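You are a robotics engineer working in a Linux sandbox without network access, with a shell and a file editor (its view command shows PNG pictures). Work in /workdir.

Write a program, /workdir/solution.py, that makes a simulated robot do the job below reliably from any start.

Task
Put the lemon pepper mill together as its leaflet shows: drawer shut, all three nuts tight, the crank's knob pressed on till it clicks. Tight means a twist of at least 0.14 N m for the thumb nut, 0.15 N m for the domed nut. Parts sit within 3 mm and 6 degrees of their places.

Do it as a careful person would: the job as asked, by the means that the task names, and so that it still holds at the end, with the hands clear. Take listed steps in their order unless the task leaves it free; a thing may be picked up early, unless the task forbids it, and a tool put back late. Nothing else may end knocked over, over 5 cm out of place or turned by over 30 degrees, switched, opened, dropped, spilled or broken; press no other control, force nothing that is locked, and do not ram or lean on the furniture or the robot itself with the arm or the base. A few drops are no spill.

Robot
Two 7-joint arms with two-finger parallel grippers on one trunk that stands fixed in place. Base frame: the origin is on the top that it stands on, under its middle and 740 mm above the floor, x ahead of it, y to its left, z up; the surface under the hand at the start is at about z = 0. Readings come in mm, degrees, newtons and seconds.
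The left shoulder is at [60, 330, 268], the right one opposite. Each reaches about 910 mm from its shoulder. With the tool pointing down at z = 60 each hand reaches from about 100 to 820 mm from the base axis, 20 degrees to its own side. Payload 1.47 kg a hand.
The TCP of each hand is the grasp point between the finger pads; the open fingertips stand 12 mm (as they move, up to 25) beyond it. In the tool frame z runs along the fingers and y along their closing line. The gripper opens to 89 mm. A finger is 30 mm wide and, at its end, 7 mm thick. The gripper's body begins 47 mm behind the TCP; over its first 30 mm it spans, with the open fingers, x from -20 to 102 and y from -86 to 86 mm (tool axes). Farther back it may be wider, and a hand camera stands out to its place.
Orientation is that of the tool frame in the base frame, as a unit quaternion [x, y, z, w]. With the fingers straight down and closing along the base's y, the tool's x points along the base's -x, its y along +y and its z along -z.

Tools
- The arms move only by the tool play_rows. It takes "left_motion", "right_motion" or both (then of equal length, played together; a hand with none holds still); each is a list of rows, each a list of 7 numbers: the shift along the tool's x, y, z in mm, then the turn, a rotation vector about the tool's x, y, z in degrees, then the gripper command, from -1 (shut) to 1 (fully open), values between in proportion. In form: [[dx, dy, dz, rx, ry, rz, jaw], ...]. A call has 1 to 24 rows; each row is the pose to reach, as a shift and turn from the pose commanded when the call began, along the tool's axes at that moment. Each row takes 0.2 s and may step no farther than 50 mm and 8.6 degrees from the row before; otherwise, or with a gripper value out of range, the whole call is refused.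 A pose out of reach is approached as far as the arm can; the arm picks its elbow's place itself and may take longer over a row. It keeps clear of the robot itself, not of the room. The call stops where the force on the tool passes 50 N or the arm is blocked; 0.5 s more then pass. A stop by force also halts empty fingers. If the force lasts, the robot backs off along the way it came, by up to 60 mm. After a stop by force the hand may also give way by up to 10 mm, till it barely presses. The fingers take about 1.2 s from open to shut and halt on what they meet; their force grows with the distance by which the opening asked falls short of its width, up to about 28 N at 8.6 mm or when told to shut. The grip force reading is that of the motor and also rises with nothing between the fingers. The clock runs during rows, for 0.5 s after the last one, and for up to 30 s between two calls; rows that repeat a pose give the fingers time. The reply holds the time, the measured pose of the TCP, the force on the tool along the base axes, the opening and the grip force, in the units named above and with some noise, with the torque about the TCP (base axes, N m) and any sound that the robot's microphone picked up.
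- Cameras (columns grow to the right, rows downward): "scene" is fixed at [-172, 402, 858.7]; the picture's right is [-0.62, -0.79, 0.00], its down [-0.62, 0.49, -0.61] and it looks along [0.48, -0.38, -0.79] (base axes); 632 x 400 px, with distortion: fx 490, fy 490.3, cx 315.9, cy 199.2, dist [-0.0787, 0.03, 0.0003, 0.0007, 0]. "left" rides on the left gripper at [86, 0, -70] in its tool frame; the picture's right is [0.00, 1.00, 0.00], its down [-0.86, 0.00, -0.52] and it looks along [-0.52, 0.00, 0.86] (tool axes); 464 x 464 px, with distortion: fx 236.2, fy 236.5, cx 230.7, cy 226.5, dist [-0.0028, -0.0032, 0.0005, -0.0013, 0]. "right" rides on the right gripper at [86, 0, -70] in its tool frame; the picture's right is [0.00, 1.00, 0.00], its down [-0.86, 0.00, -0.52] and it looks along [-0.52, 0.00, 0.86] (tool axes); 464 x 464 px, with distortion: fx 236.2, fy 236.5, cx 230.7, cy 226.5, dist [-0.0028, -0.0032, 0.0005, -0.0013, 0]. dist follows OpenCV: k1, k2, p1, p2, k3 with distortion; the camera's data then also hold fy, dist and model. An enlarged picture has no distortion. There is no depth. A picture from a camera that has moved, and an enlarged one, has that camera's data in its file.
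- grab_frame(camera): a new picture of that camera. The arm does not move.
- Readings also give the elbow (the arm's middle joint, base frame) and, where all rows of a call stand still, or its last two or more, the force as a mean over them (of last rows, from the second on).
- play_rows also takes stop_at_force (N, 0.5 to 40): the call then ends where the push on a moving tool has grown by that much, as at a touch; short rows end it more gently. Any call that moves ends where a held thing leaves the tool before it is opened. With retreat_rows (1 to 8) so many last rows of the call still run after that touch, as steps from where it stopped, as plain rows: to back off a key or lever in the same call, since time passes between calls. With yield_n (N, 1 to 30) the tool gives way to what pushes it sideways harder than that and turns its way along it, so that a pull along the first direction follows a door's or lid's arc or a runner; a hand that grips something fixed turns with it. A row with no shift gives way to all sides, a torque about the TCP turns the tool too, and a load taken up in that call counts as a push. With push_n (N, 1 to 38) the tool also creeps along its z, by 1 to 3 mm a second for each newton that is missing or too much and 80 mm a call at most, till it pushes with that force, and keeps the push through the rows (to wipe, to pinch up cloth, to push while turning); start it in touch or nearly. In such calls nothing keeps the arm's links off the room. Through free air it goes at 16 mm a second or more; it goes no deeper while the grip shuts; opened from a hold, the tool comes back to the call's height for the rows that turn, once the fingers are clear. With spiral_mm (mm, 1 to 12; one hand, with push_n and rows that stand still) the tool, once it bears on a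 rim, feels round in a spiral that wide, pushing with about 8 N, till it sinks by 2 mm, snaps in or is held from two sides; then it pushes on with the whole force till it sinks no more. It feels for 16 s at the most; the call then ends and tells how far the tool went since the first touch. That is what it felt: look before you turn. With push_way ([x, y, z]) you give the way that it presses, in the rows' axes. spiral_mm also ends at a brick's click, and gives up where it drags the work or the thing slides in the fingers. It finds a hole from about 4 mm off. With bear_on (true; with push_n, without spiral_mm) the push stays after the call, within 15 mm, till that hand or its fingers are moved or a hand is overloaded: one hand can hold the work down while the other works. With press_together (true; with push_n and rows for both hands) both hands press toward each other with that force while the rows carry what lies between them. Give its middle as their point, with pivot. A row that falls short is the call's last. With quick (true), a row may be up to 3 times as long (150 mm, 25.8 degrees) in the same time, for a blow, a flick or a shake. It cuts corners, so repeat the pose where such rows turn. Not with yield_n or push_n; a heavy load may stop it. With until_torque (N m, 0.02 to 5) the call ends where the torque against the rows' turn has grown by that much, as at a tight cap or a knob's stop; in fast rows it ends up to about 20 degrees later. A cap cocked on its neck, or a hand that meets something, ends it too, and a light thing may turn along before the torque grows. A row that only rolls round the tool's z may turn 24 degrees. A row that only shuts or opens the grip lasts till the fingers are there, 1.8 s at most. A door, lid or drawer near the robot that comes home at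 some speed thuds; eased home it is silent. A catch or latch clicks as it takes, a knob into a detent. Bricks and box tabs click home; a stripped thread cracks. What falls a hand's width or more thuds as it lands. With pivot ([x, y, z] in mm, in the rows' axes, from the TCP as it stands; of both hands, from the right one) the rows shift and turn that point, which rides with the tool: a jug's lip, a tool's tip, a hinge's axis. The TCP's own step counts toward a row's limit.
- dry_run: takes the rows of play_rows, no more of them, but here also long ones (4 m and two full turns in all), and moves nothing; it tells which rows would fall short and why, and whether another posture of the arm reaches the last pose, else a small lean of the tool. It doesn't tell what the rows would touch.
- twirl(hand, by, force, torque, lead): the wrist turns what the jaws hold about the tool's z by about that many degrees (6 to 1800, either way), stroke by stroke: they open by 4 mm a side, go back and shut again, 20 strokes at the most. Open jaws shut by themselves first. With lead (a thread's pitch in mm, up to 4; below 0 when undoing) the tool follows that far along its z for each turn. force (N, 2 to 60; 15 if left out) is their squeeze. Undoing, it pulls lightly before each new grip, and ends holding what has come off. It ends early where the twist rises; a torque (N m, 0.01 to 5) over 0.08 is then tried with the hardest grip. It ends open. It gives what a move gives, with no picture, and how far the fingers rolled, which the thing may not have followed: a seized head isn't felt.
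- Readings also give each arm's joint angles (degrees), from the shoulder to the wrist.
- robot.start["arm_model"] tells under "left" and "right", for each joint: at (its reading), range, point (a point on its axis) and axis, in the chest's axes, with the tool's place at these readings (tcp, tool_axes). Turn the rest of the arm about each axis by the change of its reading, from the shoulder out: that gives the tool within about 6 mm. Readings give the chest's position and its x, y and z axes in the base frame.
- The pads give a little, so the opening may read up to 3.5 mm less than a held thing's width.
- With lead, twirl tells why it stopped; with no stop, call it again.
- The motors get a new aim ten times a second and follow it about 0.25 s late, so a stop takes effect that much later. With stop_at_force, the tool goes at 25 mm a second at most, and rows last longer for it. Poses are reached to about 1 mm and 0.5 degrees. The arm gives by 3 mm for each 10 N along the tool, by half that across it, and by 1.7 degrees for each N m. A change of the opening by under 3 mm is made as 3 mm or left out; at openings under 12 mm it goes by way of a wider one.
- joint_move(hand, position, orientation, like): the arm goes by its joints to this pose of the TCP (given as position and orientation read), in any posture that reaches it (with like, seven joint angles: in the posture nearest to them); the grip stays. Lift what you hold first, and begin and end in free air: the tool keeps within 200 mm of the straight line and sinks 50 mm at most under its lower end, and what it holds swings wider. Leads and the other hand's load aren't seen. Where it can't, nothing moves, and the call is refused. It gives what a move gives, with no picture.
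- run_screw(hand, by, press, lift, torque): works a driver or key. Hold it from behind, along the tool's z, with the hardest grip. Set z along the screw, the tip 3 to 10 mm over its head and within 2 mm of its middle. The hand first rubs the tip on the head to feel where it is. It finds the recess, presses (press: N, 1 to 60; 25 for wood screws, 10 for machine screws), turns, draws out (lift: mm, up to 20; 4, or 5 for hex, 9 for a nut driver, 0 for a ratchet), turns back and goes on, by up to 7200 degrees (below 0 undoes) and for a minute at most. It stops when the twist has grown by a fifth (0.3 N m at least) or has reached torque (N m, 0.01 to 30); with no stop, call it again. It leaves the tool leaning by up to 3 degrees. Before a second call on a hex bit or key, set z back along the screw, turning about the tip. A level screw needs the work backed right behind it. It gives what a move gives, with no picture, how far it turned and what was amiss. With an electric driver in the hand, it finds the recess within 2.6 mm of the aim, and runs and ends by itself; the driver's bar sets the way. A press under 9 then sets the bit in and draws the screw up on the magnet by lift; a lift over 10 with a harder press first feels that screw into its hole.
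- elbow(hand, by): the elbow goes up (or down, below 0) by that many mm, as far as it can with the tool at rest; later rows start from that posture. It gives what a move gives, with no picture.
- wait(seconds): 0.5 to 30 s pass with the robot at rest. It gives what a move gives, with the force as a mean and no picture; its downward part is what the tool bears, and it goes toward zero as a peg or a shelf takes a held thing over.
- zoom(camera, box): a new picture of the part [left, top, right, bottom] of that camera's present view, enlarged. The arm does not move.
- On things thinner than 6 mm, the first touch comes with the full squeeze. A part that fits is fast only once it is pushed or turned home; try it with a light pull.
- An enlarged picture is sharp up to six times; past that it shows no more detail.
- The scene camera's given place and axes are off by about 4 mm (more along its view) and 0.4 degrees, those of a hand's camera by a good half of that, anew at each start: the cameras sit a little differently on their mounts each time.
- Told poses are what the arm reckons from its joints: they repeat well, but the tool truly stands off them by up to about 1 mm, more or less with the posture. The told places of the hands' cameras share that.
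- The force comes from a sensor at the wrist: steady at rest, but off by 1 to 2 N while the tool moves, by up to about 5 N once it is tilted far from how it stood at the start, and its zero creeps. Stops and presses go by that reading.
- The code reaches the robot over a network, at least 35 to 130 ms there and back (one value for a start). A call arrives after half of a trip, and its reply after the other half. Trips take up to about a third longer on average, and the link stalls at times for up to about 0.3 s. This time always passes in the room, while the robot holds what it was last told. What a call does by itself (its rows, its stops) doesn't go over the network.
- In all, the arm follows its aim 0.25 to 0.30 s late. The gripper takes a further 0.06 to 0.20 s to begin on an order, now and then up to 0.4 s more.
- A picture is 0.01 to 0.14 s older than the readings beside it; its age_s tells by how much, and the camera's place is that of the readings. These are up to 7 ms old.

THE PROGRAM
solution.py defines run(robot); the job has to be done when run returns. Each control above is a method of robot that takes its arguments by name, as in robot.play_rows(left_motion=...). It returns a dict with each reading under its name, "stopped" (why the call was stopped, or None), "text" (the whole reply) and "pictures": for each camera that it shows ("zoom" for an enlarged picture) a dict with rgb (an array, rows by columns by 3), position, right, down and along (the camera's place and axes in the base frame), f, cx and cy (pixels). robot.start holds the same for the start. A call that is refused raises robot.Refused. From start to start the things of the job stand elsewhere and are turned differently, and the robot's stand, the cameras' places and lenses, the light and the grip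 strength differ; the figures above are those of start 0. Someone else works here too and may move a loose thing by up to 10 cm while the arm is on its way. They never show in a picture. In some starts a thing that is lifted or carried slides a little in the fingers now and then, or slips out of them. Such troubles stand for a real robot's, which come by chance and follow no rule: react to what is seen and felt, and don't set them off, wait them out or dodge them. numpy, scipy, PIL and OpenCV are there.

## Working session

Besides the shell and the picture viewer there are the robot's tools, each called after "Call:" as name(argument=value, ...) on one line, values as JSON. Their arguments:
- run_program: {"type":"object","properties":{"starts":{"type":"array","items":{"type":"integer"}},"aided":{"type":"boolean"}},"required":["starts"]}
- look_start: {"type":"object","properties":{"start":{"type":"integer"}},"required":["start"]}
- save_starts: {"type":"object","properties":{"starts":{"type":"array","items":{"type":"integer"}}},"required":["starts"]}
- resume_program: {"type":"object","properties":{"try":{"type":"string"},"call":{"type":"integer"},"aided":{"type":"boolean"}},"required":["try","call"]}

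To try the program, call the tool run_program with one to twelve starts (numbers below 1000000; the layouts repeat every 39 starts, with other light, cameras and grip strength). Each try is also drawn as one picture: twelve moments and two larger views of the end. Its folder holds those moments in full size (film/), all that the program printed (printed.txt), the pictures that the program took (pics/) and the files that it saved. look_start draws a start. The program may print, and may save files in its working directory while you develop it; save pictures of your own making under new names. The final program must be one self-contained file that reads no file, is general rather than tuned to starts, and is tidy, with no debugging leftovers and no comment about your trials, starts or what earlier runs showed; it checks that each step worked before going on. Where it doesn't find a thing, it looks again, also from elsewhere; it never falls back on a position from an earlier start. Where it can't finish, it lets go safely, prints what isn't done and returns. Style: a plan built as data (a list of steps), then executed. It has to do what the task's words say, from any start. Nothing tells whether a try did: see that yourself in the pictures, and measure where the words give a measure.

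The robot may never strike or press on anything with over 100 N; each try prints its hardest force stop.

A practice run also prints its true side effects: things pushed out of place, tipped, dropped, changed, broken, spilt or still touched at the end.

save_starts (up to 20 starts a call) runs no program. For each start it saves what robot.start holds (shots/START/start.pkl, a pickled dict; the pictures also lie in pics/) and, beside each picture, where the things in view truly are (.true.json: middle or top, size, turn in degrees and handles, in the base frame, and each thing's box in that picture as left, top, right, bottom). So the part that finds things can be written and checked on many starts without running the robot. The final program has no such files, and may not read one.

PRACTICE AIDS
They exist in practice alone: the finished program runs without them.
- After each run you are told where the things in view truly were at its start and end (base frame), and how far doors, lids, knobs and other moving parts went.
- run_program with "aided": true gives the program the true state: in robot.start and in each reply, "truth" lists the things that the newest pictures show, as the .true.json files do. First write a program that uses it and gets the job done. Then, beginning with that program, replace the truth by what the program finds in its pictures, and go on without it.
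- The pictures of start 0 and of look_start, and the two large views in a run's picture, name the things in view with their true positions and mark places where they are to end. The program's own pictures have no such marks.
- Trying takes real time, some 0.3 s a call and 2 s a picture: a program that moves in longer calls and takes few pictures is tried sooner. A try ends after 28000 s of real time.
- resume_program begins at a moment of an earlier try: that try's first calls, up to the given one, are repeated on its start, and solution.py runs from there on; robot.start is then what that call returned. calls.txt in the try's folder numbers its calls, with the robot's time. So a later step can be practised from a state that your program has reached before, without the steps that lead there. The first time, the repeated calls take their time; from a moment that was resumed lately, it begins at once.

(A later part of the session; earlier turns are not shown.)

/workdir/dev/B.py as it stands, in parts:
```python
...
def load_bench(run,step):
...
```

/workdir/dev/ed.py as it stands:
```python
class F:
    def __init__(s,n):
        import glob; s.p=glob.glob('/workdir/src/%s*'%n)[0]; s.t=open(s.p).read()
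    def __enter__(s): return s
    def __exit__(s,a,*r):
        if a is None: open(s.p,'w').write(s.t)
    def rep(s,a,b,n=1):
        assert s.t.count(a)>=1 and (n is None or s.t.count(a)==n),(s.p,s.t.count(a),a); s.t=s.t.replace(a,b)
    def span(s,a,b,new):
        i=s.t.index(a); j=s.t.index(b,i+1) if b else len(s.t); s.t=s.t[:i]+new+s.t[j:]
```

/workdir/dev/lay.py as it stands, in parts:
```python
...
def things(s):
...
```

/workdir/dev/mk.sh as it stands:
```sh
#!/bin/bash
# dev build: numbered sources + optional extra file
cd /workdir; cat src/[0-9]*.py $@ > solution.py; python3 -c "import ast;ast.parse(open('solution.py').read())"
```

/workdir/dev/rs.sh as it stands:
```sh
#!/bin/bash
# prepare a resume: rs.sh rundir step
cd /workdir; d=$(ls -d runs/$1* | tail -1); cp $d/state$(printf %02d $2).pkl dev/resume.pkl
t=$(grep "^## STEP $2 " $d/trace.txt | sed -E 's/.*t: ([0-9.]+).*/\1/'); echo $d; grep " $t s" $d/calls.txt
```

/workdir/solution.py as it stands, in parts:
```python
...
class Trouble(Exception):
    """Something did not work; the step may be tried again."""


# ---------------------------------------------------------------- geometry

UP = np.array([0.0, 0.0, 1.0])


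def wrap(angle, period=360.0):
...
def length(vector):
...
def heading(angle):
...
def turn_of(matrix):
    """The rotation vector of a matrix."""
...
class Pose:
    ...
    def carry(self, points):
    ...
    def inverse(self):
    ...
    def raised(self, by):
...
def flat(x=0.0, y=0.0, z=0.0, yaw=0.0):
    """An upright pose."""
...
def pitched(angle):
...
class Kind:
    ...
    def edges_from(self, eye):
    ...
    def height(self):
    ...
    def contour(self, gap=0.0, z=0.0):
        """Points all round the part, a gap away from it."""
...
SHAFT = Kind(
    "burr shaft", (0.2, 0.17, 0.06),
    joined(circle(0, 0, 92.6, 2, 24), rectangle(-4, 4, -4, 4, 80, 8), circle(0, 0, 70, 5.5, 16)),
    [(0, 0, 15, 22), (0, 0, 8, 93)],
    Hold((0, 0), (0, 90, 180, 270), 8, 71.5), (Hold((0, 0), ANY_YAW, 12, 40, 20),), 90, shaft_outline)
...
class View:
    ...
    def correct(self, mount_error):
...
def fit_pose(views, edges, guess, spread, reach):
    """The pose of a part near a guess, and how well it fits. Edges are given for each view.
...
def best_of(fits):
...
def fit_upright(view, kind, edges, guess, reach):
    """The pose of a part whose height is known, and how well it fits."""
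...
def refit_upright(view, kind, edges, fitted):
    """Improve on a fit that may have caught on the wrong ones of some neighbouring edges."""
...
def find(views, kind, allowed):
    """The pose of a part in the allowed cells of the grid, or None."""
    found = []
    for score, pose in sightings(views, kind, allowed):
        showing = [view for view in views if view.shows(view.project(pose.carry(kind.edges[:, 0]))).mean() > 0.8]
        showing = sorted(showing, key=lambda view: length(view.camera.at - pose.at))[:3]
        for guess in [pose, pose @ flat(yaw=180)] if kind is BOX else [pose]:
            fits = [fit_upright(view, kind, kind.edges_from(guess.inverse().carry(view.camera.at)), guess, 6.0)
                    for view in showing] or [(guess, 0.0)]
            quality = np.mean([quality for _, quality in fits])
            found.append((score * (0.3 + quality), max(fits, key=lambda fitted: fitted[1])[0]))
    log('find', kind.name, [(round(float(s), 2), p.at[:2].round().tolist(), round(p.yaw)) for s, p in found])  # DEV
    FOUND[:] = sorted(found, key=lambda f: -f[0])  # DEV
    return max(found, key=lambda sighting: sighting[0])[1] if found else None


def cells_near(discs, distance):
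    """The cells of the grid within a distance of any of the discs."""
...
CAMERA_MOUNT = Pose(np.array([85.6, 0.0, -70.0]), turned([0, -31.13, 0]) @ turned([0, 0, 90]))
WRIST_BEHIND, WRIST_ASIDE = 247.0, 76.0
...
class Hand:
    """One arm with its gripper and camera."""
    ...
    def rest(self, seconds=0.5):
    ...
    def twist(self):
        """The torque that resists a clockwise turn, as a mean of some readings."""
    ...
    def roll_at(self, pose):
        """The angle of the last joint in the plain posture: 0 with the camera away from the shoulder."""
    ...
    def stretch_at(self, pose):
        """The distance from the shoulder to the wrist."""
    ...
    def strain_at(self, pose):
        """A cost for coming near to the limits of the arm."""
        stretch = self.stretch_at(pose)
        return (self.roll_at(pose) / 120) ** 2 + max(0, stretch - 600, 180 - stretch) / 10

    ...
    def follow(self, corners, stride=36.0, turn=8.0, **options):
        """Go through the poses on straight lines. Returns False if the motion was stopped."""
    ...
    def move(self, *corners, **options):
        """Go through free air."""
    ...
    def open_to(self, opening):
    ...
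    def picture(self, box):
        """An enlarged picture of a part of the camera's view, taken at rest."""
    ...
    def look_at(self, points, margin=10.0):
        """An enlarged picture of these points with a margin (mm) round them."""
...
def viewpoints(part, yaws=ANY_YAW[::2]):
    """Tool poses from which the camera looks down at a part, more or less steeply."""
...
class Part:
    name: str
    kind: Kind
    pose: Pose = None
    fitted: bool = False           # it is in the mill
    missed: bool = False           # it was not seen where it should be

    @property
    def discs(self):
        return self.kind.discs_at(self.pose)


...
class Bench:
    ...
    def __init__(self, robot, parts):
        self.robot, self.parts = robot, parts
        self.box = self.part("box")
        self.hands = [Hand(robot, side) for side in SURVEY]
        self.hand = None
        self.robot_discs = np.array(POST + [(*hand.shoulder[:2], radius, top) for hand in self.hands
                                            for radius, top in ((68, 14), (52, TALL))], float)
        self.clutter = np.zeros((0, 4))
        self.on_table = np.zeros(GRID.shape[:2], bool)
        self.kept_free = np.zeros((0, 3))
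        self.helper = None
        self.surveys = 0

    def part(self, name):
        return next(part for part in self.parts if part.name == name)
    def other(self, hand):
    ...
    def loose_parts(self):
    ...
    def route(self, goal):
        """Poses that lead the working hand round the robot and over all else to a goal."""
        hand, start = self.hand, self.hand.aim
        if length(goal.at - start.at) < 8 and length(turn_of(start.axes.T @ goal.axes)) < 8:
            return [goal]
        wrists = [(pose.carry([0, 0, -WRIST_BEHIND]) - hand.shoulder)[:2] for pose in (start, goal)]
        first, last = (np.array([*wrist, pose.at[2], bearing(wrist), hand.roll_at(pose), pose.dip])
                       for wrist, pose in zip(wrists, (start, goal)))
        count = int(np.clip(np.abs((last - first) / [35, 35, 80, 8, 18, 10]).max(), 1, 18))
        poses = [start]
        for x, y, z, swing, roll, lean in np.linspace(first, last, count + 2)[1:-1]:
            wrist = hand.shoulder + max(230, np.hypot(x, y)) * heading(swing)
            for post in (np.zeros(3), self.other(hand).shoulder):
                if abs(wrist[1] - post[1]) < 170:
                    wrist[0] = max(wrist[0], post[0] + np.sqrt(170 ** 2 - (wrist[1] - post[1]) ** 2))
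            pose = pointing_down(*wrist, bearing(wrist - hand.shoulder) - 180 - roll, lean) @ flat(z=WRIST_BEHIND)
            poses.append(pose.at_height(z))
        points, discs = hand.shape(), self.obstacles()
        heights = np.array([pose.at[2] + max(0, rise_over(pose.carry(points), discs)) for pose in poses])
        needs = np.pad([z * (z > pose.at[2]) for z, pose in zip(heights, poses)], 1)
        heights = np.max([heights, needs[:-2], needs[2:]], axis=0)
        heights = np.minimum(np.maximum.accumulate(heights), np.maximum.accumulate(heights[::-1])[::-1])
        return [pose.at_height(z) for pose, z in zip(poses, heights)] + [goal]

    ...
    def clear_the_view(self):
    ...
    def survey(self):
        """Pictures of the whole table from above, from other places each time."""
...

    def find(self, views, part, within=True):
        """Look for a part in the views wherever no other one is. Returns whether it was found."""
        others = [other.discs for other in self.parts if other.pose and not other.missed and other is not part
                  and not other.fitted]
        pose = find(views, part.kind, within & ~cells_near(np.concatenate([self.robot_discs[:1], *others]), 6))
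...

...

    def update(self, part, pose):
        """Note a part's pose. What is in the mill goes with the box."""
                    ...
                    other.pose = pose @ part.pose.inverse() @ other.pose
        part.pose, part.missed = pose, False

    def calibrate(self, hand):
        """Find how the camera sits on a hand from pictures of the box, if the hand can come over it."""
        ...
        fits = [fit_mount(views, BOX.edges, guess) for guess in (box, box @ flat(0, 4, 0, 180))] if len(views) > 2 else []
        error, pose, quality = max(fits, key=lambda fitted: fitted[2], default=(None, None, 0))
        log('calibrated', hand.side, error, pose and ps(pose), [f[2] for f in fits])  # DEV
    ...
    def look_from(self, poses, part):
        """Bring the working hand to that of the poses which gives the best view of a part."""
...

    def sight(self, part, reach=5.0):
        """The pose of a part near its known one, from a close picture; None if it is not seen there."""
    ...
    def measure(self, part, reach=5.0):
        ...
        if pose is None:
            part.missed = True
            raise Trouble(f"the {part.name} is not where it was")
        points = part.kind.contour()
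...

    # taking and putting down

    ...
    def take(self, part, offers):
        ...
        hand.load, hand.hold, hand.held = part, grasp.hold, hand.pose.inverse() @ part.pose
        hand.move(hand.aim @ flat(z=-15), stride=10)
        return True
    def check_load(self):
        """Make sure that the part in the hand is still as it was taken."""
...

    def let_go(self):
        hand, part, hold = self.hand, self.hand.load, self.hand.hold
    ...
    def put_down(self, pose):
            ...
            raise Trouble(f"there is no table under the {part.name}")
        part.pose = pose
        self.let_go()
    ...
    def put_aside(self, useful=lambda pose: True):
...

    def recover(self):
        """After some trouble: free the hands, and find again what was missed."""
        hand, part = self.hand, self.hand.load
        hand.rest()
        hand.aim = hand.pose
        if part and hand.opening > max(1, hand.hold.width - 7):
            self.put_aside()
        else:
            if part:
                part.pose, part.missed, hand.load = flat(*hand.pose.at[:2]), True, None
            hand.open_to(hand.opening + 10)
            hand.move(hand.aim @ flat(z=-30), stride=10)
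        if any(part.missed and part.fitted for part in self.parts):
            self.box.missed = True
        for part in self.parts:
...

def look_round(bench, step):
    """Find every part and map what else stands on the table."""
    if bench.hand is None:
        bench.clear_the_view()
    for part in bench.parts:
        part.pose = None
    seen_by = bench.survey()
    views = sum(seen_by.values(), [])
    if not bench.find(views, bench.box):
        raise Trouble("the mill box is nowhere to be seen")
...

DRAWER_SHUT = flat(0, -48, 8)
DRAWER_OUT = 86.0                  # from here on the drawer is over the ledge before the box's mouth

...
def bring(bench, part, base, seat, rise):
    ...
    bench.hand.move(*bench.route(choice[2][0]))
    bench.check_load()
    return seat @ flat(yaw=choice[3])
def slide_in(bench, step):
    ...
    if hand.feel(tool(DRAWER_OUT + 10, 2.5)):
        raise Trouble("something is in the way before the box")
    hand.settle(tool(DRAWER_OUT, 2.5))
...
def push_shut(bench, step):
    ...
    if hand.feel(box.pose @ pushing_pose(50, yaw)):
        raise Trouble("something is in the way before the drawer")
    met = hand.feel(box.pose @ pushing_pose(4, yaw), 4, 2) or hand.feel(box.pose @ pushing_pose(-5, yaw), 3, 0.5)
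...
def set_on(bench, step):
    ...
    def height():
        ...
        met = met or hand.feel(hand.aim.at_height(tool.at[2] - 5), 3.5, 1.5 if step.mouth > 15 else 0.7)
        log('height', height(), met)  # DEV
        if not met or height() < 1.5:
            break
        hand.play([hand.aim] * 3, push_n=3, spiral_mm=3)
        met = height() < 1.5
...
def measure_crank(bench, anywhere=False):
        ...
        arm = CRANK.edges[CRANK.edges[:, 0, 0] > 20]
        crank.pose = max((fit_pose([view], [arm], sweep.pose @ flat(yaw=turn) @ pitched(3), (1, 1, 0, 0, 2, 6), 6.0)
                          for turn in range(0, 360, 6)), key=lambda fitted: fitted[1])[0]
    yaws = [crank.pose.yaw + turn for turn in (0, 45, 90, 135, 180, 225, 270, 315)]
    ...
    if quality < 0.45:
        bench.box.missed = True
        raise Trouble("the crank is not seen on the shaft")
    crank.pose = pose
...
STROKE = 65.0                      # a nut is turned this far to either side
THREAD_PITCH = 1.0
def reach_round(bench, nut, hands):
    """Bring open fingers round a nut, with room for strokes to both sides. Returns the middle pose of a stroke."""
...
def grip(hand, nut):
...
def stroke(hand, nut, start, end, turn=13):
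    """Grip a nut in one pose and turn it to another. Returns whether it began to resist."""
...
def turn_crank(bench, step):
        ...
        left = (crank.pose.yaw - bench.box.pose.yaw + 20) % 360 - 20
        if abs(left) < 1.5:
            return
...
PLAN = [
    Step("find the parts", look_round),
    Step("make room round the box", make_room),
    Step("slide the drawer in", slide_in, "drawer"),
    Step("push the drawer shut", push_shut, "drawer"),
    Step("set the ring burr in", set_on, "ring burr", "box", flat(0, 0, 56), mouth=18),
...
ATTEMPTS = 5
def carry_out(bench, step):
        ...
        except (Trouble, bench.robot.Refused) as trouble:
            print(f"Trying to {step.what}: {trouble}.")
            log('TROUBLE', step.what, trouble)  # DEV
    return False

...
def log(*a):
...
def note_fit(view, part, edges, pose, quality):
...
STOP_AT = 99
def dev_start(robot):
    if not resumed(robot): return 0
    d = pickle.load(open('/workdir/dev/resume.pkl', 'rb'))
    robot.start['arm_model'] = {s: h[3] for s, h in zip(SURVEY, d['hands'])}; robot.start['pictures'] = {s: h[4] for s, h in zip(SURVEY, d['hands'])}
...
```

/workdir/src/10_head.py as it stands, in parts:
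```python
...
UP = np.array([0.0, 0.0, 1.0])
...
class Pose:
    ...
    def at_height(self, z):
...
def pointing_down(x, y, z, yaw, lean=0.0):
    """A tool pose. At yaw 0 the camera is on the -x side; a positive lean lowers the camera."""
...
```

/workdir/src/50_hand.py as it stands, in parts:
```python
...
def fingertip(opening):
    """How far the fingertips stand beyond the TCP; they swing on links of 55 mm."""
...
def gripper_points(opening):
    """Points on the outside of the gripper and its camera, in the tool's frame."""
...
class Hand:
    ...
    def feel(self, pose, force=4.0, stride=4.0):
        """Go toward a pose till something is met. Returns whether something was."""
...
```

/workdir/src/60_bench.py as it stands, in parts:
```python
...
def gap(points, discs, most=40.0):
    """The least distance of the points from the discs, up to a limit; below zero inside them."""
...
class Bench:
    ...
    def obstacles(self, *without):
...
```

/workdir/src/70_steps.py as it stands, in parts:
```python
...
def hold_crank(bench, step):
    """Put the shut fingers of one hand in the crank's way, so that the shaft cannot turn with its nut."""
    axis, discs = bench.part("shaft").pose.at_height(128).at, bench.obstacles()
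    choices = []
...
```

```bash
cd /workdir && cp -r src old/src_032 && cat > /tmp/e4.py <<'EOF'
import sys; sys.path.insert(0,'/workdir/dev')
from ed import F
with F('10') as f:
    f.rep('''tried again."""

''','''tried again."""


class Surprise(Trouble):
    """Things are not where they were thought to be; the table has to be looked over again."""

''')
with F('50') as f:
    f.rep('''        stretch = self.stretch_at(pose)
        return (self.roll_at(pose) / 120) ** 2 + max(0, stretch - 600, 180 - stretch) / 10''','''        stretch, out = self.stretch_at(pose), length((pose.at - self.shoulder)[:2])
        return (self.roll_at(pose) / 120) ** 2 + max(0, stretch - 600, 180 - stretch, (240 - out) / 3) / 10''')
with F('60') as f:
    f.rep('''    missed: bool = False           # it was not seen where it should be
''','')
    f.rep('''        self.surveys = 0
''','''        self.surveys = 0
        self.in_doubt = False
''')
    f.rep('''            wrist = hand.shoulder + max(230, np.hypot(x, y)) * heading(swing)
''','''            inward = WRIST_BEHIND * heading(lean)[1] * heading(roll)[0]
            wrist = hand.shoulder + max(230, 220 + inward, np.hypot(x, y)) * heading(swing)
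''')
    f.span('    def find(self, views','    def update','''    def find(self, views, part):
        """Look for a part in the views wherever no other one is. Returns whether it was found."""
        others = [other.discs for other in self.parts if other.pose and other is not part and not other.fitted]
        pose = find(views, part.kind, ~cells_near(np.concatenate([self.robot_discs[:1], *others]), 6))
        if pose and part is self.box and part.pose and abs(wrap(pose.yaw - part.pose.yaw)) > 90:
            pose = pose @ flat(0, 4, 0, 180)
        if pose:
            self.update(part, pose)
        return pose is not None

    def map_table(self, views):
        known = [part.discs for part in self.parts if part.pose]
        self.on_table, self.clutter = map_table(views, np.concatenate([self.robot_discs, *known]))

    def take_stock(self):
        """Find the box and every loose part, and map what else stands on the table."""
        in_place = self.box.pose and self.still_there(self.box)
        seen_by = self.survey()
        views = sum(seen_by.values(), [])
        for part in self.loose_parts():
            part.pose = None
        if not in_place and not self.find(views, self.box):
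            raise Surprise("the mill box is nowhere to be seen")
        self.map_table(views)
        if not any(hand.mount_error.any() for hand in self.hands):
            for hand in self.hands[::-1]:
                self.calibrate(hand)
                for view in seen_by[hand]:
                    view.correct(hand.mount_error)
        missing = [part.name for part in self.loose_parts() if not self.find(views, part)]
        self.map_table(views)
        if missing:
            raise Surprise("not seen: " + ", ".join(missing))
        self.in_doubt = False

    def still_there(self, part):
        """Look at a part from close by. Returns whether it is at its known place, or nearly."""
        try:
            self.look_from(viewpoints(part), part)
            return self.measure(part) < 15
        except Trouble:
            return False

''')
    f.rep('part.pose, part.missed = pose, False','part.pose = pose')
    f.rep('''max(fits, key=lambda fitted: fitted[2], default=(None, None, 0))''','''best_of(fits or [(None, None, 0)])''')
    f.span('    def sight(self','    # taking and putting down','''    def edges_seen(self, part, pose):
        """Those edges of a part in a pose that the working hand's camera sees."""
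        tool = self.hand.pose
        edges = part.kind.edges_from((pose.inverse() @ tool @ CAMERA_MOUNT).at)
        hidden = self.hidden(pose.carry(edges[:, 0]), tool, [other for other in self.parts if other.pose and other is not part])
        return edges[~hidden] if hidden.mean() < 0.8 else edges

    def measure(self, part, reach=5.0):
        """Measure a part in a close picture. Returns how far off its known pose it is, at the most."""
        guesses = [part.pose @ flat(yaw=twist) for twist in ((0, -18, 18, -36, 36) if part.kind is SHAFT else (0,))]
        guesses = [(self.edges_seen(part, guess), guess) for guess in guesses]
        view = self.hand.look_at(part.pose.carry(guesses[0][0]), 6 + reach)
        edges, *fitted = best_of((edges, *fit_upright(view, part.kind, edges, guess, reach)) for edges, guess in guesses)
        pose, quality = refit_upright(view, part.kind, edges, fitted)
        note_fit(view, part, edges, pose, quality)  # DEV
        if quality < 0.55:
            raise Surprise(f"the {part.name} is not where it was")
        points = part.kind.contour()
        moved = np.linalg.norm(pose.carry(points) - part.pose.carry(points), axis=1).max()
        self.update(part, pose)
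        return moved

    def measure_load(self):
        """Measure how the part in the hand lies now; it may have slid in the fingers."""
        hand, part = self.hand, self.hand.load
        guess = part.pose = hand.pose @ hand.held
        edges = self.edges_seen(part, guess)
        view = hand.look_at(guess.carry(edges), 10)
        pose, quality = fit_upright(view, part.kind, edges, guess, 2.5)
        spread = (1, 0.5, 3, 0, 3, 2 if part.kind.symmetry else 0)
        slid = best_of(fit_pose([view], [hand.held.carry(edges)], hand.pose @ flat(aside, 0, down), spread, 2.5)
                       for aside, down in product((0, -4, 4), (0, 3, 6, 9)))
        if slid[1] > quality + 0.12 or length(pose.at - guess.at) > 1:
            pose, quality = slid[0] @ hand.held, slid[1]
            log('SLID', (hand.pose.inverse() @ slid[0]).at, turn_of((hand.pose.inverse() @ slid[0]).axes))  # DEV
        note_fit(view, part, edges, pose, quality)  # DEV
        if quality < 0.55 or length(np.cross(pose.axes[:, 2], guess.axes[:, 2])) > 0.15:
            raise Trouble(f"the {part.name} has slipped in the fingers")
        hand.held = hand.pose.inverse() @ pose

''')
    f.rep('''            part.missed = True
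            raise Trouble(f"the fingers met''','''            raise Surprise(f"the fingers met''')
    f.rep('''            part.missed = True
            raise Trouble(f"the fingers did''','''            raise Surprise(f"the fingers did''')
    f.span('        hand.move(hand.aim @ flat(z=-15), stride=10)','    def let_go','''        width = hand.opening
        hand.move(hand.aim @ flat(z=-15), stride=10)
        if hand.opening < width - 2:
            raise Trouble(f"the {part.name} has slipped in the fingers")
        return True

''')
    f.span('    def recover(self):',None,'''    def recover(self):
        """After some trouble: free the hand, and look the table over if there is doubt about it."""
        hand = self.hand
        hand.rest()
        hand.aim = hand.pose
        if hand.load and hand.opening > max(1, hand.hold.width - 7):
            self.put_aside()
        else:
            self.in_doubt, hand.load = self.in_doubt or bool(hand.load), None
            hand.open_to(hand.opening + 10)
            hand.move(hand.aim @ flat(z=-30), stride=10)
        if self.in_doubt and not self.helper:
            self.take_stock()
''')
with F('70') as f:
    f.span('def look_round','DRAWER_SHUT =','''def look_round(bench, step):
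    """Take the arms out of each other's view, and find all things."""
    if bench.hand is None:
        bench.clear_the_view()
    if not all(part.pose for part in bench.parts):
        bench.take_stock()


''')
    f.rep('DRAWER_OUT = 86.0','DRAWER_OUT = 85.5')
    f.rep('bench.check_load()','bench.measure_load()')
    f.rep('''        bench.box.missed = True
        raise Trouble("the crank''','''        raise Surprise("the crank''')
    f.rep('raise Trouble("something is in the way before the box")','raise Surprise("something is in the way before the box")')
    f.rep('raise Trouble("something is in the way before the drawer")','raise Surprise("something is in the way before the drawer")')
    f.rep('''        log('height', height(), met)  # DEV
''','''        log('height', height(), met)  # DEV
        if met and height() > 1.5:
            bench.measure_load()
''')
    f.rep('if abs(left) < 1.5:','if abs(left) < 15:')
    f.rep('''max((fit_pose([view], [arm], sweep.pose @ flat(yaw=turn) @ pitched(3), (1, 1, 0, 0, 2, 6), 6.0)
                          for turn in range(0, 360, 6)), key=lambda fitted: fitted[1])[0]''','''best_of(fit_pose([view], [arm], sweep.pose @ flat(yaw=turn) @ pitched(3), (1, 1, 0, 0, 2, 6), 6.0)
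                             for turn in range(0, 360, 6))[0]''')
with F('40') as f:
    f.rep('max(fits, key=lambda fitted: fitted[1])[0]','best_of(fits)[0]')
with F('80') as f:
    f.rep('''{trouble}.")
''','''{trouble}.")
            bench.in_doubt |= isinstance(trouble, Surprise)
''')
EOF
python3 /tmp/e4.py && dev/mk.sh && grep -n "missed\|sight(" solution.py; python3 -m pyflakes solution.py 2>&1 | head; dev/rs.sh 032_start37 14; cat > dev/x_dome.py <<'EOF'

TRUTH=[None]
_note=Hand.note
def note(self,reply,aim=None):
    TRUTH[0]=reply.get('truth') or TRUTH[0]; _note(self,reply,aim)
Hand.note=note
def tr():
    T={t['name']:t for t in TRUTH[0]}; a,b,c=T['domed nut'],T['burr shaft'],T['crank']
    return 'nut-shaft %d crank-shaft %d crank %d tilts %s %s z %s'%((a['yaw']-b['yaw'])%360,wrap(c['yaw']-b['yaw'],90),c['yaw'],b['tilt'],c['tilt'],a['foot_top_z'])
def xwrench(hand,nut,start,torque,way=1,most=110):
    hand.move(start,turn=23); idle=hand.twist(); grip(hand,nut); log('x grip',tr()); hit=False
    for turn in np.arange(4,most,4):
        hand.follow([start@flat(yaw=way*turn)],turn=2.1); a=hand.torque[2]-idle; hand.rest(); b=hand.torque[2]-idle
        log('x',turn,'%.2f %.2f'%(a,b),hand.opening,hand.force,tr())
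        if way*b>torque: hit=True; break
    hand.open_to(nut.kind.hold.width+8)
    return hit
def xtighten(bench,step):
    nut, seat = bench.part(step.part), bench.part(step.base).pose @ step.seat
    middle = reach_round(bench, nut, [hand for hand in bench.hands if hand is not bench.helper])
    hand = bench.hand
    for _ in range(32):
        sink = min(2 * STROKE / 360 * THREAD_PITCH, nut.pose.at[2] - seat.at[2])
        start, end = middle @ flat(yaw=-STROKE), middle @ flat(0, 0, sink, STROKE)
        s=stroke(hand, nut, start, end); log('x stroke',tr())
        if s: break
        middle, nut.pose = middle.raised(-sink), nut.pose.raised(-sink)
    for t in (.2,.2,.2,.3,.3,.4,.4):
        xwrench(hand,nut,start,t)
    for _ in range(4):
        s=stroke(hand,nut,end,start); log('x back',tr())
        if s: break
    xwrench(hand,nut,end,1,-1)
    xwrench(hand,nut,end,1,-1,50)
    for _ in range(4):
        s=stroke(hand,nut,start,end); log('x forth',tr())
        if s: break
    for t in (.3,.3):
        xwrench(hand,nut,start,t)
PLAN[15]=replace(PLAN[15],action=xtighten); STOP_AT=16; ATTEMPTS=1
EOF
dev/mk.sh dev/x_dome.py
```

```text
python3.13: No module named pyflakes
runs/032_start37
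717 988.5 s wait
```

Call:
resume_program(try="032_start37", call=717, aided=true)

```text
start 37: the program ran to its end; ended at 1548 s after 445 calls; force stops 0; side effects: none; picture: runs/033_start37/film.png
truly, at the start (base frame, mm): mill box middle [289.0, 43.0, 44.0], turned -92.0 degrees; mill drawer middle [85.0, 182.0, 20.0], turned 53.0 degrees; ring burr middle [371.0, 348.0, 14.0], turned -160.0 degrees; burr shaft middle [289.0, 277.0, 46.0], turned 37.0 degrees; copper hopper middle [378.0, 224.0, 18.0], turned 83.0 degrees; setting collar middle [151.0, -14.0, 7.0], turned 61.0 degrees; crank middle [145.0, -102.0, 12.0], turned -15.0 degrees; thumb nut middle [253.0, -143.0, 8.0], turned 49.0 degrees; thumb nut middle [245.0, -75.0, 8.0], turned 145.0 degrees; domed nut middle [375.0, -27.0, 10.0], turned 98.0 degrees; crank knob middle [421.0, -78.0, 17.0], turned -57.0 degrees; leaflet middle [565.0, 43.0, 133.0], turned -90.0 degrees; juice glass middle [300.0, -360.0, 31.0], turned -90.0 degrees
truly, at the end (base frame, mm): mill box middle [288.0, 42.0, 44.0], turned -92.0 degrees; mill drawer middle [270.0, 44.0, 28.0], turned -92.0 degrees; ring burr middle [288.0, 42.0, 70.0], turned -126.0 degrees; burr shaft middle [288.0, 42.0, 102.0], turned 179.0 degrees; copper hopper middle [288.0, 42.0, 92.0], turned 87.0 degrees; setting collar middle [288.0, 42.0, 117.0], turned 56.0 degrees; crank middle [281.0, 77.0, 137.0], turned 101.0 degrees; thumb nut middle [285.0, -20.0, 86.0], turned 3.0 degrees; thumb nut middle [290.0, 104.0, 86.0], turned 131.0 degrees; domed nut middle [288.0, 42.0, 147.0], turned 110.0 degrees; crank knob middle [421.0, -78.0, 17.0], turned -57.0 degrees; leaflet middle [565.0, 43.0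, 133.0], turned -90.0 degrees; juice glass middle [300.0, -360.0, 31.0], turned -90.0 degrees
```

```bash
cd /workdir; grep '^## x' runs/033_start37/trace.txt | sed -E 's/  +/ /g; s/## x //; s/nut-shaft/n/; s/crank-shaft/cs/; s/ z \[.*//; s/\[[^]]*\]//; s/crank/c/; s/tilts/t/' | tail -n +13 | paste - - | column -t -s$'\t'
```

```text
bash: column: command not found
```

```bash
cd /workdir && grep '^## x' runs/033_start37/trace.txt | sed -E 's/  +/ /g; s/## x //; s/nut-shaft/n/; s/crank-shaft/cs/; s/ z \[.*//; s/ \[[^]]*\]//; s/crank/c/; s/tilts/t/' | tail -n +13 | paste - - 
```

```text
stroke n 338 cs 0 c 96 t 0 5	stroke n 205 cs 1 c 96 t 0 4
stroke n 72 cs 1 c 96 t 0 4	stroke n 295 cs 1 c 97 t 1 4
stroke n 160 cs 1 c 97 t 2 4	stroke n 100 cs 1 c 96 t 2 3
grip n 100 cs 1 c 97 t 2 3	4 -0.01 -0.01 22.8 n 100 cs 1 c 97 t 2 3
8 0.03 0.01 22.3 n 101 cs 2 c 97 t 2 3	12 0.03 0.01 22.3 n 96 cs 2 c 97 t 2 3
16 0.07 0.04 22.3 n 94 cs 3 c 97 t 2 3	20 0.16 0.16 22.3 n 91 cs 3 c 96 t 2 2
24 0.24 0.23 22.1 n 88 cs 2 c 95 t 2 2	grip n 91 cs 1 c 97 t 2 3
4 0.13 0.12 23.9 n 89 cs 1 c 96 t 2 3	8 0.09 0.07 23.7 n 90 cs 2 c 97 t 2 3
12 0.03 0.02 23.2 n 90 cs 1 c 97 t 2 3	16 0.04 0.02 22.3 n 93 cs 2 c 97 t 2 3
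20 0.15 0.15 22.3 n 90 cs 2 c 96 t 2 3	24 0.24 0.25 22.3 n 88 cs 2 c 96 t 2 2
grip n 90 cs 0 c 97 t 2 3	4 0.13 0.11 23.9 n 88 cs 0 c 96 t 2 3
8 0.09 0.10 23.7 n 88 cs 0 c 96 t 2 3	12 0.03 0.02 23.2 n 90 cs 1 c 97 t 2 3
16 0.05 0.04 22.3 n 92 cs 1 c 97 t 2 3	20 0.15 0.16 22.3 n 89 cs 2 c 97 t 2 3
24 0.26 0.25 22.3 n 87 cs 1 c 96 t 2 2	grip n 89 cs -1 c 97 t 2 3
4 0.11 0.09 23.9 n 88 cs 0 c 96 t 2 3	8 0.08 0.08 23.7 n 88 cs 1 c 97 t 2 3
12 0.02 0.01 23.2 n 89 cs 0 c 97 t 2 3	16 0.03 0.02 22.3 n 90 cs 0 c 97 t 2 3
20 0.14 0.15 22.3 n 88 cs 1 c 97 t 3 3	24 0.25 0.23 22.1 n 87 cs 1 c 96 t 3 2
28 0.05 0.04 22.3 n 83 cs 3 c 98 t 2 3	32 0.06 0.04 22.3 n 79 cs 3 c 98 t 2 3
36 0.07 0.04 22.3 n 76 cs 4 c 98 t 2 3	40 0.08 0.04 22.3 n 72 cs 4 c 98 t 2 3
44 0.07 0.04 22.3 n 68 cs 4 c 98 t 2 3	48 0.07 0.04 22.3 n 65 cs 5 c 98 t 2 3
52 0.07 0.05 22.3 n 61 cs 5 c 98 t 2 2	56 0.09 0.05 22.3 n 57 cs 4 c 97 t 2 2
60 0.07 0.05 22.3 n 54 cs 6 c 98 t 2 3	64 0.12 0.11 22.3 n 50 cs 5 c 97 t 2 2
68 0.24 0.23 22.3 n 46 cs 4 c 96 t 2 2	72 0.38 0.37 22.3 n 44 cs 2 c 94 t 1 2
grip n 47 cs 2 c 97 t 2 3	4 0.10 0.09 23.9 n 45 cs 2 c 96 t 2 2
8 0.09 0.09 23.7 n 44 cs 1 c 96 t 2 2	12 0.01 0.00 22.8 n 46 cs 1 c 97 t 2 3
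16 0.04 0.02 22.3 n 47 cs 2 c 97 t 2 3	20 0.16 0.14 22.3 n 45 cs 2 c 96 t 2 2
24 0.29 0.24 22.3 n 44 cs 2 c 95 t 2 2	28 0.04 0.02 22.3 n 38 cs 4 c 98 t 2 3
32 0.05 0.02 22.3 n 34 cs 3 c 97 t 2 3	36 0.09 0.05 22.3 n 32 cs 5 c 97 t 2 2
40 0.10 0.05 22.3 n 28 cs 5 c 97 t 2 2	44 0.04 0.04 22.3 n 26 cs 6 c 97 t 2 2
48 0.09 0.06 22.3 n 22 cs 6 c 97 t 2 2	52 0.10 0.07 22.3 n 19 cs 7 c 97 t 2 2
56 0.11 0.08 22.3 n 15 cs 7 c 97 t 2 2	60 0.08 0.06 22.3 n 11 cs 7 c 97 t 2 2
64 0.10 0.09 22.3 n 7 cs 7 c 97 t 2 2	68 0.26 0.23 22.3 n 3 cs 5 c 95 t 1 1
72 0.36 0.35 22.3 n 0 cs 4 c 94 t 1 2	grip n 2 cs 3 c 97 t 2 2
4 0.10 0.08 23.9 n 2 cs 3 c 96 t 2 2	8 0.06 0.07 23.7 n 2 cs 3 c 96 t 2 2
12 0.01 0.02 23.2 n 2 cs 3 c 97 t 2 3	16 0.01 0.01 22.3 n 3 cs 3 c 97 t 2 3
20 0.14 0.10 22.3 n 2 cs 4 c 96 t 2 2	24 0.26 0.26 22.3 n 0 cs 3 c 95 t 2 2
28 0.07 0.03 22.3 n 356 cs 4 c 97 t 2 3	32 0.04 0.02 22.3 n 353 cs 5 c 97 t 2 3
36 0.04 0.02 22.3 n 349 cs 5 c 97 t 2 3	40 0.12 0.05 22.3 n 346 cs 6 c 97 t 2 2
44 0.19 0.12 22.3 n 344 cs 8 c 97 t 2 2	48 0.19 0.12 22.3 n 340 cs 8 c 97 t 2 2
52 0.17 0.13 22.3 n 337 cs 8 c 96 t 2 2	56 0.18 0.13 22.3 n 333 cs 8 c 96 t 2 2
60 0.21 0.09 22.3 n 329 cs 8 c 96 t 2 2	64 0.07 0.05 22.3 n 323 cs 7 c 97 t 2 2
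68 0.25 0.22 22.3 n 320 cs 7 c 96 t 2 2	72 0.37 0.34 22.8 n 317 cs 5 c 94 t 1 2
76 0.34 0.33 23.2 n 315 cs 4 c 94 t 1 2	80 0.31 0.31 23.7 n 316 cs 4 c 94 t 1 2
84 0.27 0.27 23.7 n 316 cs 4 c 94 t 2 2	88 0.22 0.21 23.9 n 315 cs 3 c 94 t 2 2
92 0.18 0.18 23.9 n 316 cs 3 c 94 t 2 2	96 0.13 0.12 23.9 n 315 cs 3 c 95 t 2 2
100 0.07 0.06 23.7 n 315 cs 2 c 95 t 2 2	104 0.01 0.00 23.2 n 316 cs 3 c 96 t 2 3
108 0.01 0.02 22.3 n 317 cs 3 c 96 t 2 3	grip n 317 cs 2 c 96 t 2 2
4 0.11 0.08 23.9 n 317 cs 3 c 96 t 2 2	8 0.07 0.07 23.7 n 317 cs 3 c 96 t 2 2
12 0.02 0.02 23.2 n 318 cs 4 c 97 t 2 2	16 0.02 0.01 22.3 n 319 cs 4 c 97 t 2 2
20 0.21 0.19 22.3 n 318 cs 5 c 96 t 2 2	24 0.31 0.28 22.3 n 316 cs 4 c 95 t 2 2
28 0.45 0.44 22.8 n 314 cs 3 c 94 t 2 2	back n 321 cs 5 c 96 t 2 2
grip n 321 cs 5 c 96 t 2 2	4 -0.03 0.01 23.9 n 324 cs 7 c 99 t 2 2
8 0.00 0.02 23.9 n 327 cs 7 c 101 t 2 2	12 0.00 0.00 23.9 n 327 cs 7 c 105 t 2 2
16 0.00 -0.01 23.9 n 328 cs 8 c 109 t 2 2	20 -0.04 -0.01 23.9 n 328 cs 9 c 114 t 2 2
24 -0.02 -0.01 23.9 n 328 cs 9 c 118 t 2 2	28 -0.01 0.00 23.9 n 328 cs 9 c 122 t 2 2
32 0.00 -0.01 23.9 n 328 cs 9 c 126 t 2 2	36 -0.01 -0.01 23.9 n 328 cs 9 c 130 t 2 2
40 -0.01 0.00 23.9 n 328 cs 9 c 134 t 2 2	44 -0.02 -0.01 23.9 n 328 cs 9 c 138 t 2 2
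48 -0.03 -0.01 23.9 n 328 cs 9 c 142 t 2 2	52 -0.02 -0.01 23.9 n 329 cs 10 c 146 t 2 2
56 -0.01 -0.01 23.9 n 329 cs 10 c 150 t 2 2	60 0.00 0.00 23.9 n 328 cs 9 c 154 t 2 2
64 -0.01 0.00 23.9 n 328 cs 9 c 158 t 2 2	68 -0.01 0.00 23.9 n 328 cs 9 c 162 t 2 2
72 -0.01 -0.01 23.9 n 328 cs 9 c 166 t 2 2	76 -0.01 0.00 23.9 n 328 cs 9 c 170 t 2 2
80 -0.01 -0.01 23.9 n 328 cs 9 c 174 t 2 2	84 -0.01 0.00 23.9 n 329 cs 10 c 178 t 2 2
88 0.00 0.00 23.9 n 328 cs 9 c -178 t 2 2	92 -0.01 0.00 23.9 n 329 cs 10 c -174 t 2 2
96 -0.01 -0.01 23.9 n 328 cs 9 c -170 t 2 2	100 0.00 0.00 23.9 n 328 cs 9 c -166 t 2 2
104 -0.02 -0.01 23.9 n 329 cs 10 c -162 t 2 2	108 0.00 0.00 23.9 n 328 cs 9 c -158 t 2 2
grip n 328 cs 9 c -155 t 1 1	4 -0.01 -0.01 22.3 n 328 cs 9 c -151 t 1 1
8 -0.01 0.00 22.3 n 328 cs 9 c -147 t 1 1	12 -0.01 -0.01 22.3 n 328 cs 9 c -143 t 1 1
16 -0.01 0.00 22.3 n 328 cs 9 c -139 t 1 1	20 -0.01 0.00 22.3 n 328 cs 9 c -135 t 1 1
24 0.00 -0.01 22.3 n 328 cs 9 c -131 t 1 1	28 -0.01 0.00 22.3 n 328 cs 9 c -127 t 0 1
32 -0.01 0.00 22.3 n 328 cs 9 c -123 t 1 1	36 -0.02 0.00 22.3 n 328 cs 9 c -119 t 1 1
40 -0.01 -0.01 22.3 n 328 cs 9 c -115 t 1 1	44 0.00 0.00 22.3 n 328 cs 9 c -111 t 1 1
48 0.00 0.00 22.3 n 328 cs 9 c -107 t 1 1	forth n 328 cs 9 c 117 t 0 0
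forth n 313 cs 9 c 110 t 0 0	grip n 313 cs 9 c 110 t 0 0
4 0.01 0.01 23.7 n 314 cs 10 c 107 t 0 0	8 0.01 0.00 23.7 n 314 cs 10 c 103 t 0 0
12 0.10 0.07 23.7 n 310 cs 7 c 100 t 0 0	16 0.09 0.05 23.7 n 306 cs 7 c 100 t 0 0
20 0.09 0.06 23.7 n 303 cs 7 c 100 t 0 0	24 0.09 0.06 23.7 n 299 cs 7 c 100 t 0 0
28 0.08 0.04 23.7 n 297 cs 7 c 100 t 0 0	32 0.03 0.02 23.2 n 297 cs 7 c 100 t 0 0
36 0.01 0.01 22.3 n 299 cs 10 c 104 t 1 1	40 0.08 0.06 22.3 n 297 cs 7 c 100 t 1 1
44 0.09 0.06 22.3 n 293 cs 7 c 100 t 1 1	48 0.24 0.19 22.1 n 291 cs 8 c 99 t 0 0
52 0.36 0.30 22.3 n 291 cs 10 c 99 t 0 0	56 0.38 0.34 22.8 n 291 cs 10 c 98 t 1 1
grip n 291 cs 10 c 103 t 0 0	4 0.08 0.11 22.3 n 292 cs 11 c 100 t 0 0
8 0.35 0.29 22.3 n 292 cs 12 c 99 t 0 1	12 0.41 0.35 22.8 n 291 cs 12 c 98 t 1 1
```

```bash
cd /workdir && python3 - <<'EOF'
import sys; sys.path.insert(0,'/workdir/dev')
from ed import F
with F('70') as f: f.rep('at_height(128)','at_height(119)')
t=open('/workdir/dev/x_dome.py').read()
t=t[:t.index('    for t in (.2,.2')]+'''    for t in (.3,.3):
        xwrench(hand,nut,start,t)
    h=bench.helper; there=h.aim
    h.move(there@flat(z=-45),stride=8)
    stroke(hand,nut,start,start@flat(yaw=70)); log('x past',tr())
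    h.feel(there)
    xwrench(hand,nut,end,1,-1,125)
    h.move(there@flat(z=-45),stride=8)
    stroke(hand,nut,end,end@flat(yaw=-60)); log('x past',tr())
    h.feel(there)
    for t in (.2,.2):
        xwrench(hand,nut,start,t,1,128)
def xhold(bench,step):
    global STROKE,tr
    STROKE=35; t0=tr
    nut=bench.part('second thumb nut')
    def tr():
        t=min([t for t in TRUTH[0] if t['name']=='thumb nut'],key=lambda t:length(np.array(t['centre'])-nut.pose.at)); return 'yaw %d'%t['yaw']
    try:
        middle=reach_round(bench,nut,bench.hands); hand=bench.hand
        xwrench(hand,nut,middle@flat(yaw=35),1,-1,70)
        for _ in range(3):
            if xwrench(hand,nut,middle@flat(yaw=-35),.22,1,70): break
        hand.move(hand.aim.raised(32), stride=10)
    except Trouble as e: log('x fail',e)
    STROKE=65; tr=t0
    hold_crank(bench,step)
PLAN[14]=replace(PLAN[14],action=xhold)
PLAN[15]=replace(PLAN[15],action=xtighten); STOP_AT=16; ATTEMPTS=1
'''
open('/workdir/dev/x_dome.py','w').write(t)
EOF
dev/mk.sh dev/x_dome.py; cat > /tmp/t.py <<'EOF'
exec(open('/workdir/dev/B.py').read())
b=load_bench('032_start37',14); nut=b.part('second thumb nut'); discs=b.obstacles(nut)
for yaw in range(0,360,15):
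    m=pointing_down(*nut.pose.at+(6+fingertip(22))*UP,b.box.pose.yaw+yaw); print(yaw,round(gap(m.carry(gripper_points(30)),discs),1),end='; ')
EOF
python3 /tmp/t.py
```

```text
0 6.3; 15 6.3; 30 6.3; 45 6.2; 60 -3.9; 75 -2.4; 90 -11.0; 105 -2.4; 120 -3.9; 135 6.0; 150 6.3; 165 -0.3; 180 -0.3; 195 -0.3; 210 6.3; 225 6.2; 240 -3.9; 255 -2.4; 270 -11.0; 285 -2.4; 300 -3.9; 315 6.0; 330 6.3; 345 6.3; 
```

Call:
resume_program(try="032_start37", call=717, aided=true)

```text
start 37: the program ran to its end; ended at 1498 s after 396 calls; force stops 0; side effects: none; picture: runs/034_start37/film.png
truly, at the start (base frame, mm): mill box middle [289.0, 43.0, 44.0], turned -92.0 degrees; mill drawer middle [85.0, 182.0, 20.0], turned 53.0 degrees; ring burr middle [371.0, 348.0, 14.0], turned -160.0 degrees; burr shaft middle [289.0, 277.0, 46.0], turned 37.0 degrees; copper hopper middle [378.0, 224.0, 18.0], turned 83.0 degrees; setting collar middle [151.0, -14.0, 7.0], turned 61.0 degrees; crank middle [145.0, -102.0, 12.0], turned -15.0 degrees; thumb nut middle [253.0, -143.0, 8.0], turned 49.0 degrees; thumb nut middle [245.0, -75.0, 8.0], turned 145.0 degrees; domed nut middle [375.0, -27.0, 10.0], turned 98.0 degrees; crank knob middle [421.0, -78.0, 17.0], turned -57.0 degrees; leaflet middle [565.0, 43.0, 133.0], turned -90.0 degrees; juice glass middle [300.0, -360.0, 31.0], turned -90.0 degrees
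truly, at the end (base frame, mm): mill box middle [289.0, 42.0, 44.0], turned -92.0 degrees; mill drawer middle [271.0, 44.0, 28.0], turned -92.0 degrees; ring burr middle [288.0, 42.0, 70.0], turned -133.0 degrees; burr shaft middle [288.0, 41.0, 102.0], turned 151.0 degrees; copper hopper middle [289.0, 42.0, 92.0], turned 87.0 degrees; setting collar middle [289.0, 42.0, 117.0], turned 59.0 degrees; crank middle [300.0, 75.0, 137.0], turned 72.0 degrees; thumb nut middle [286.0, -20.0, 86.0], turned 3.0 degrees; thumb nut middle [291.0, 104.0, 86.0], turned 130.0 degrees; domed nut middle [288.0, 42.0, 147.0], turned 27.0 degrees; crank knob middle [421.0, -78.0, 17.0], turned -57.0 degrees; leaflet middle [565.0, 43.0, 133.0], turned -90.0 degrees; juice glass middle [300.0, -360.0, 31.0], turned -90.0 degrees
```

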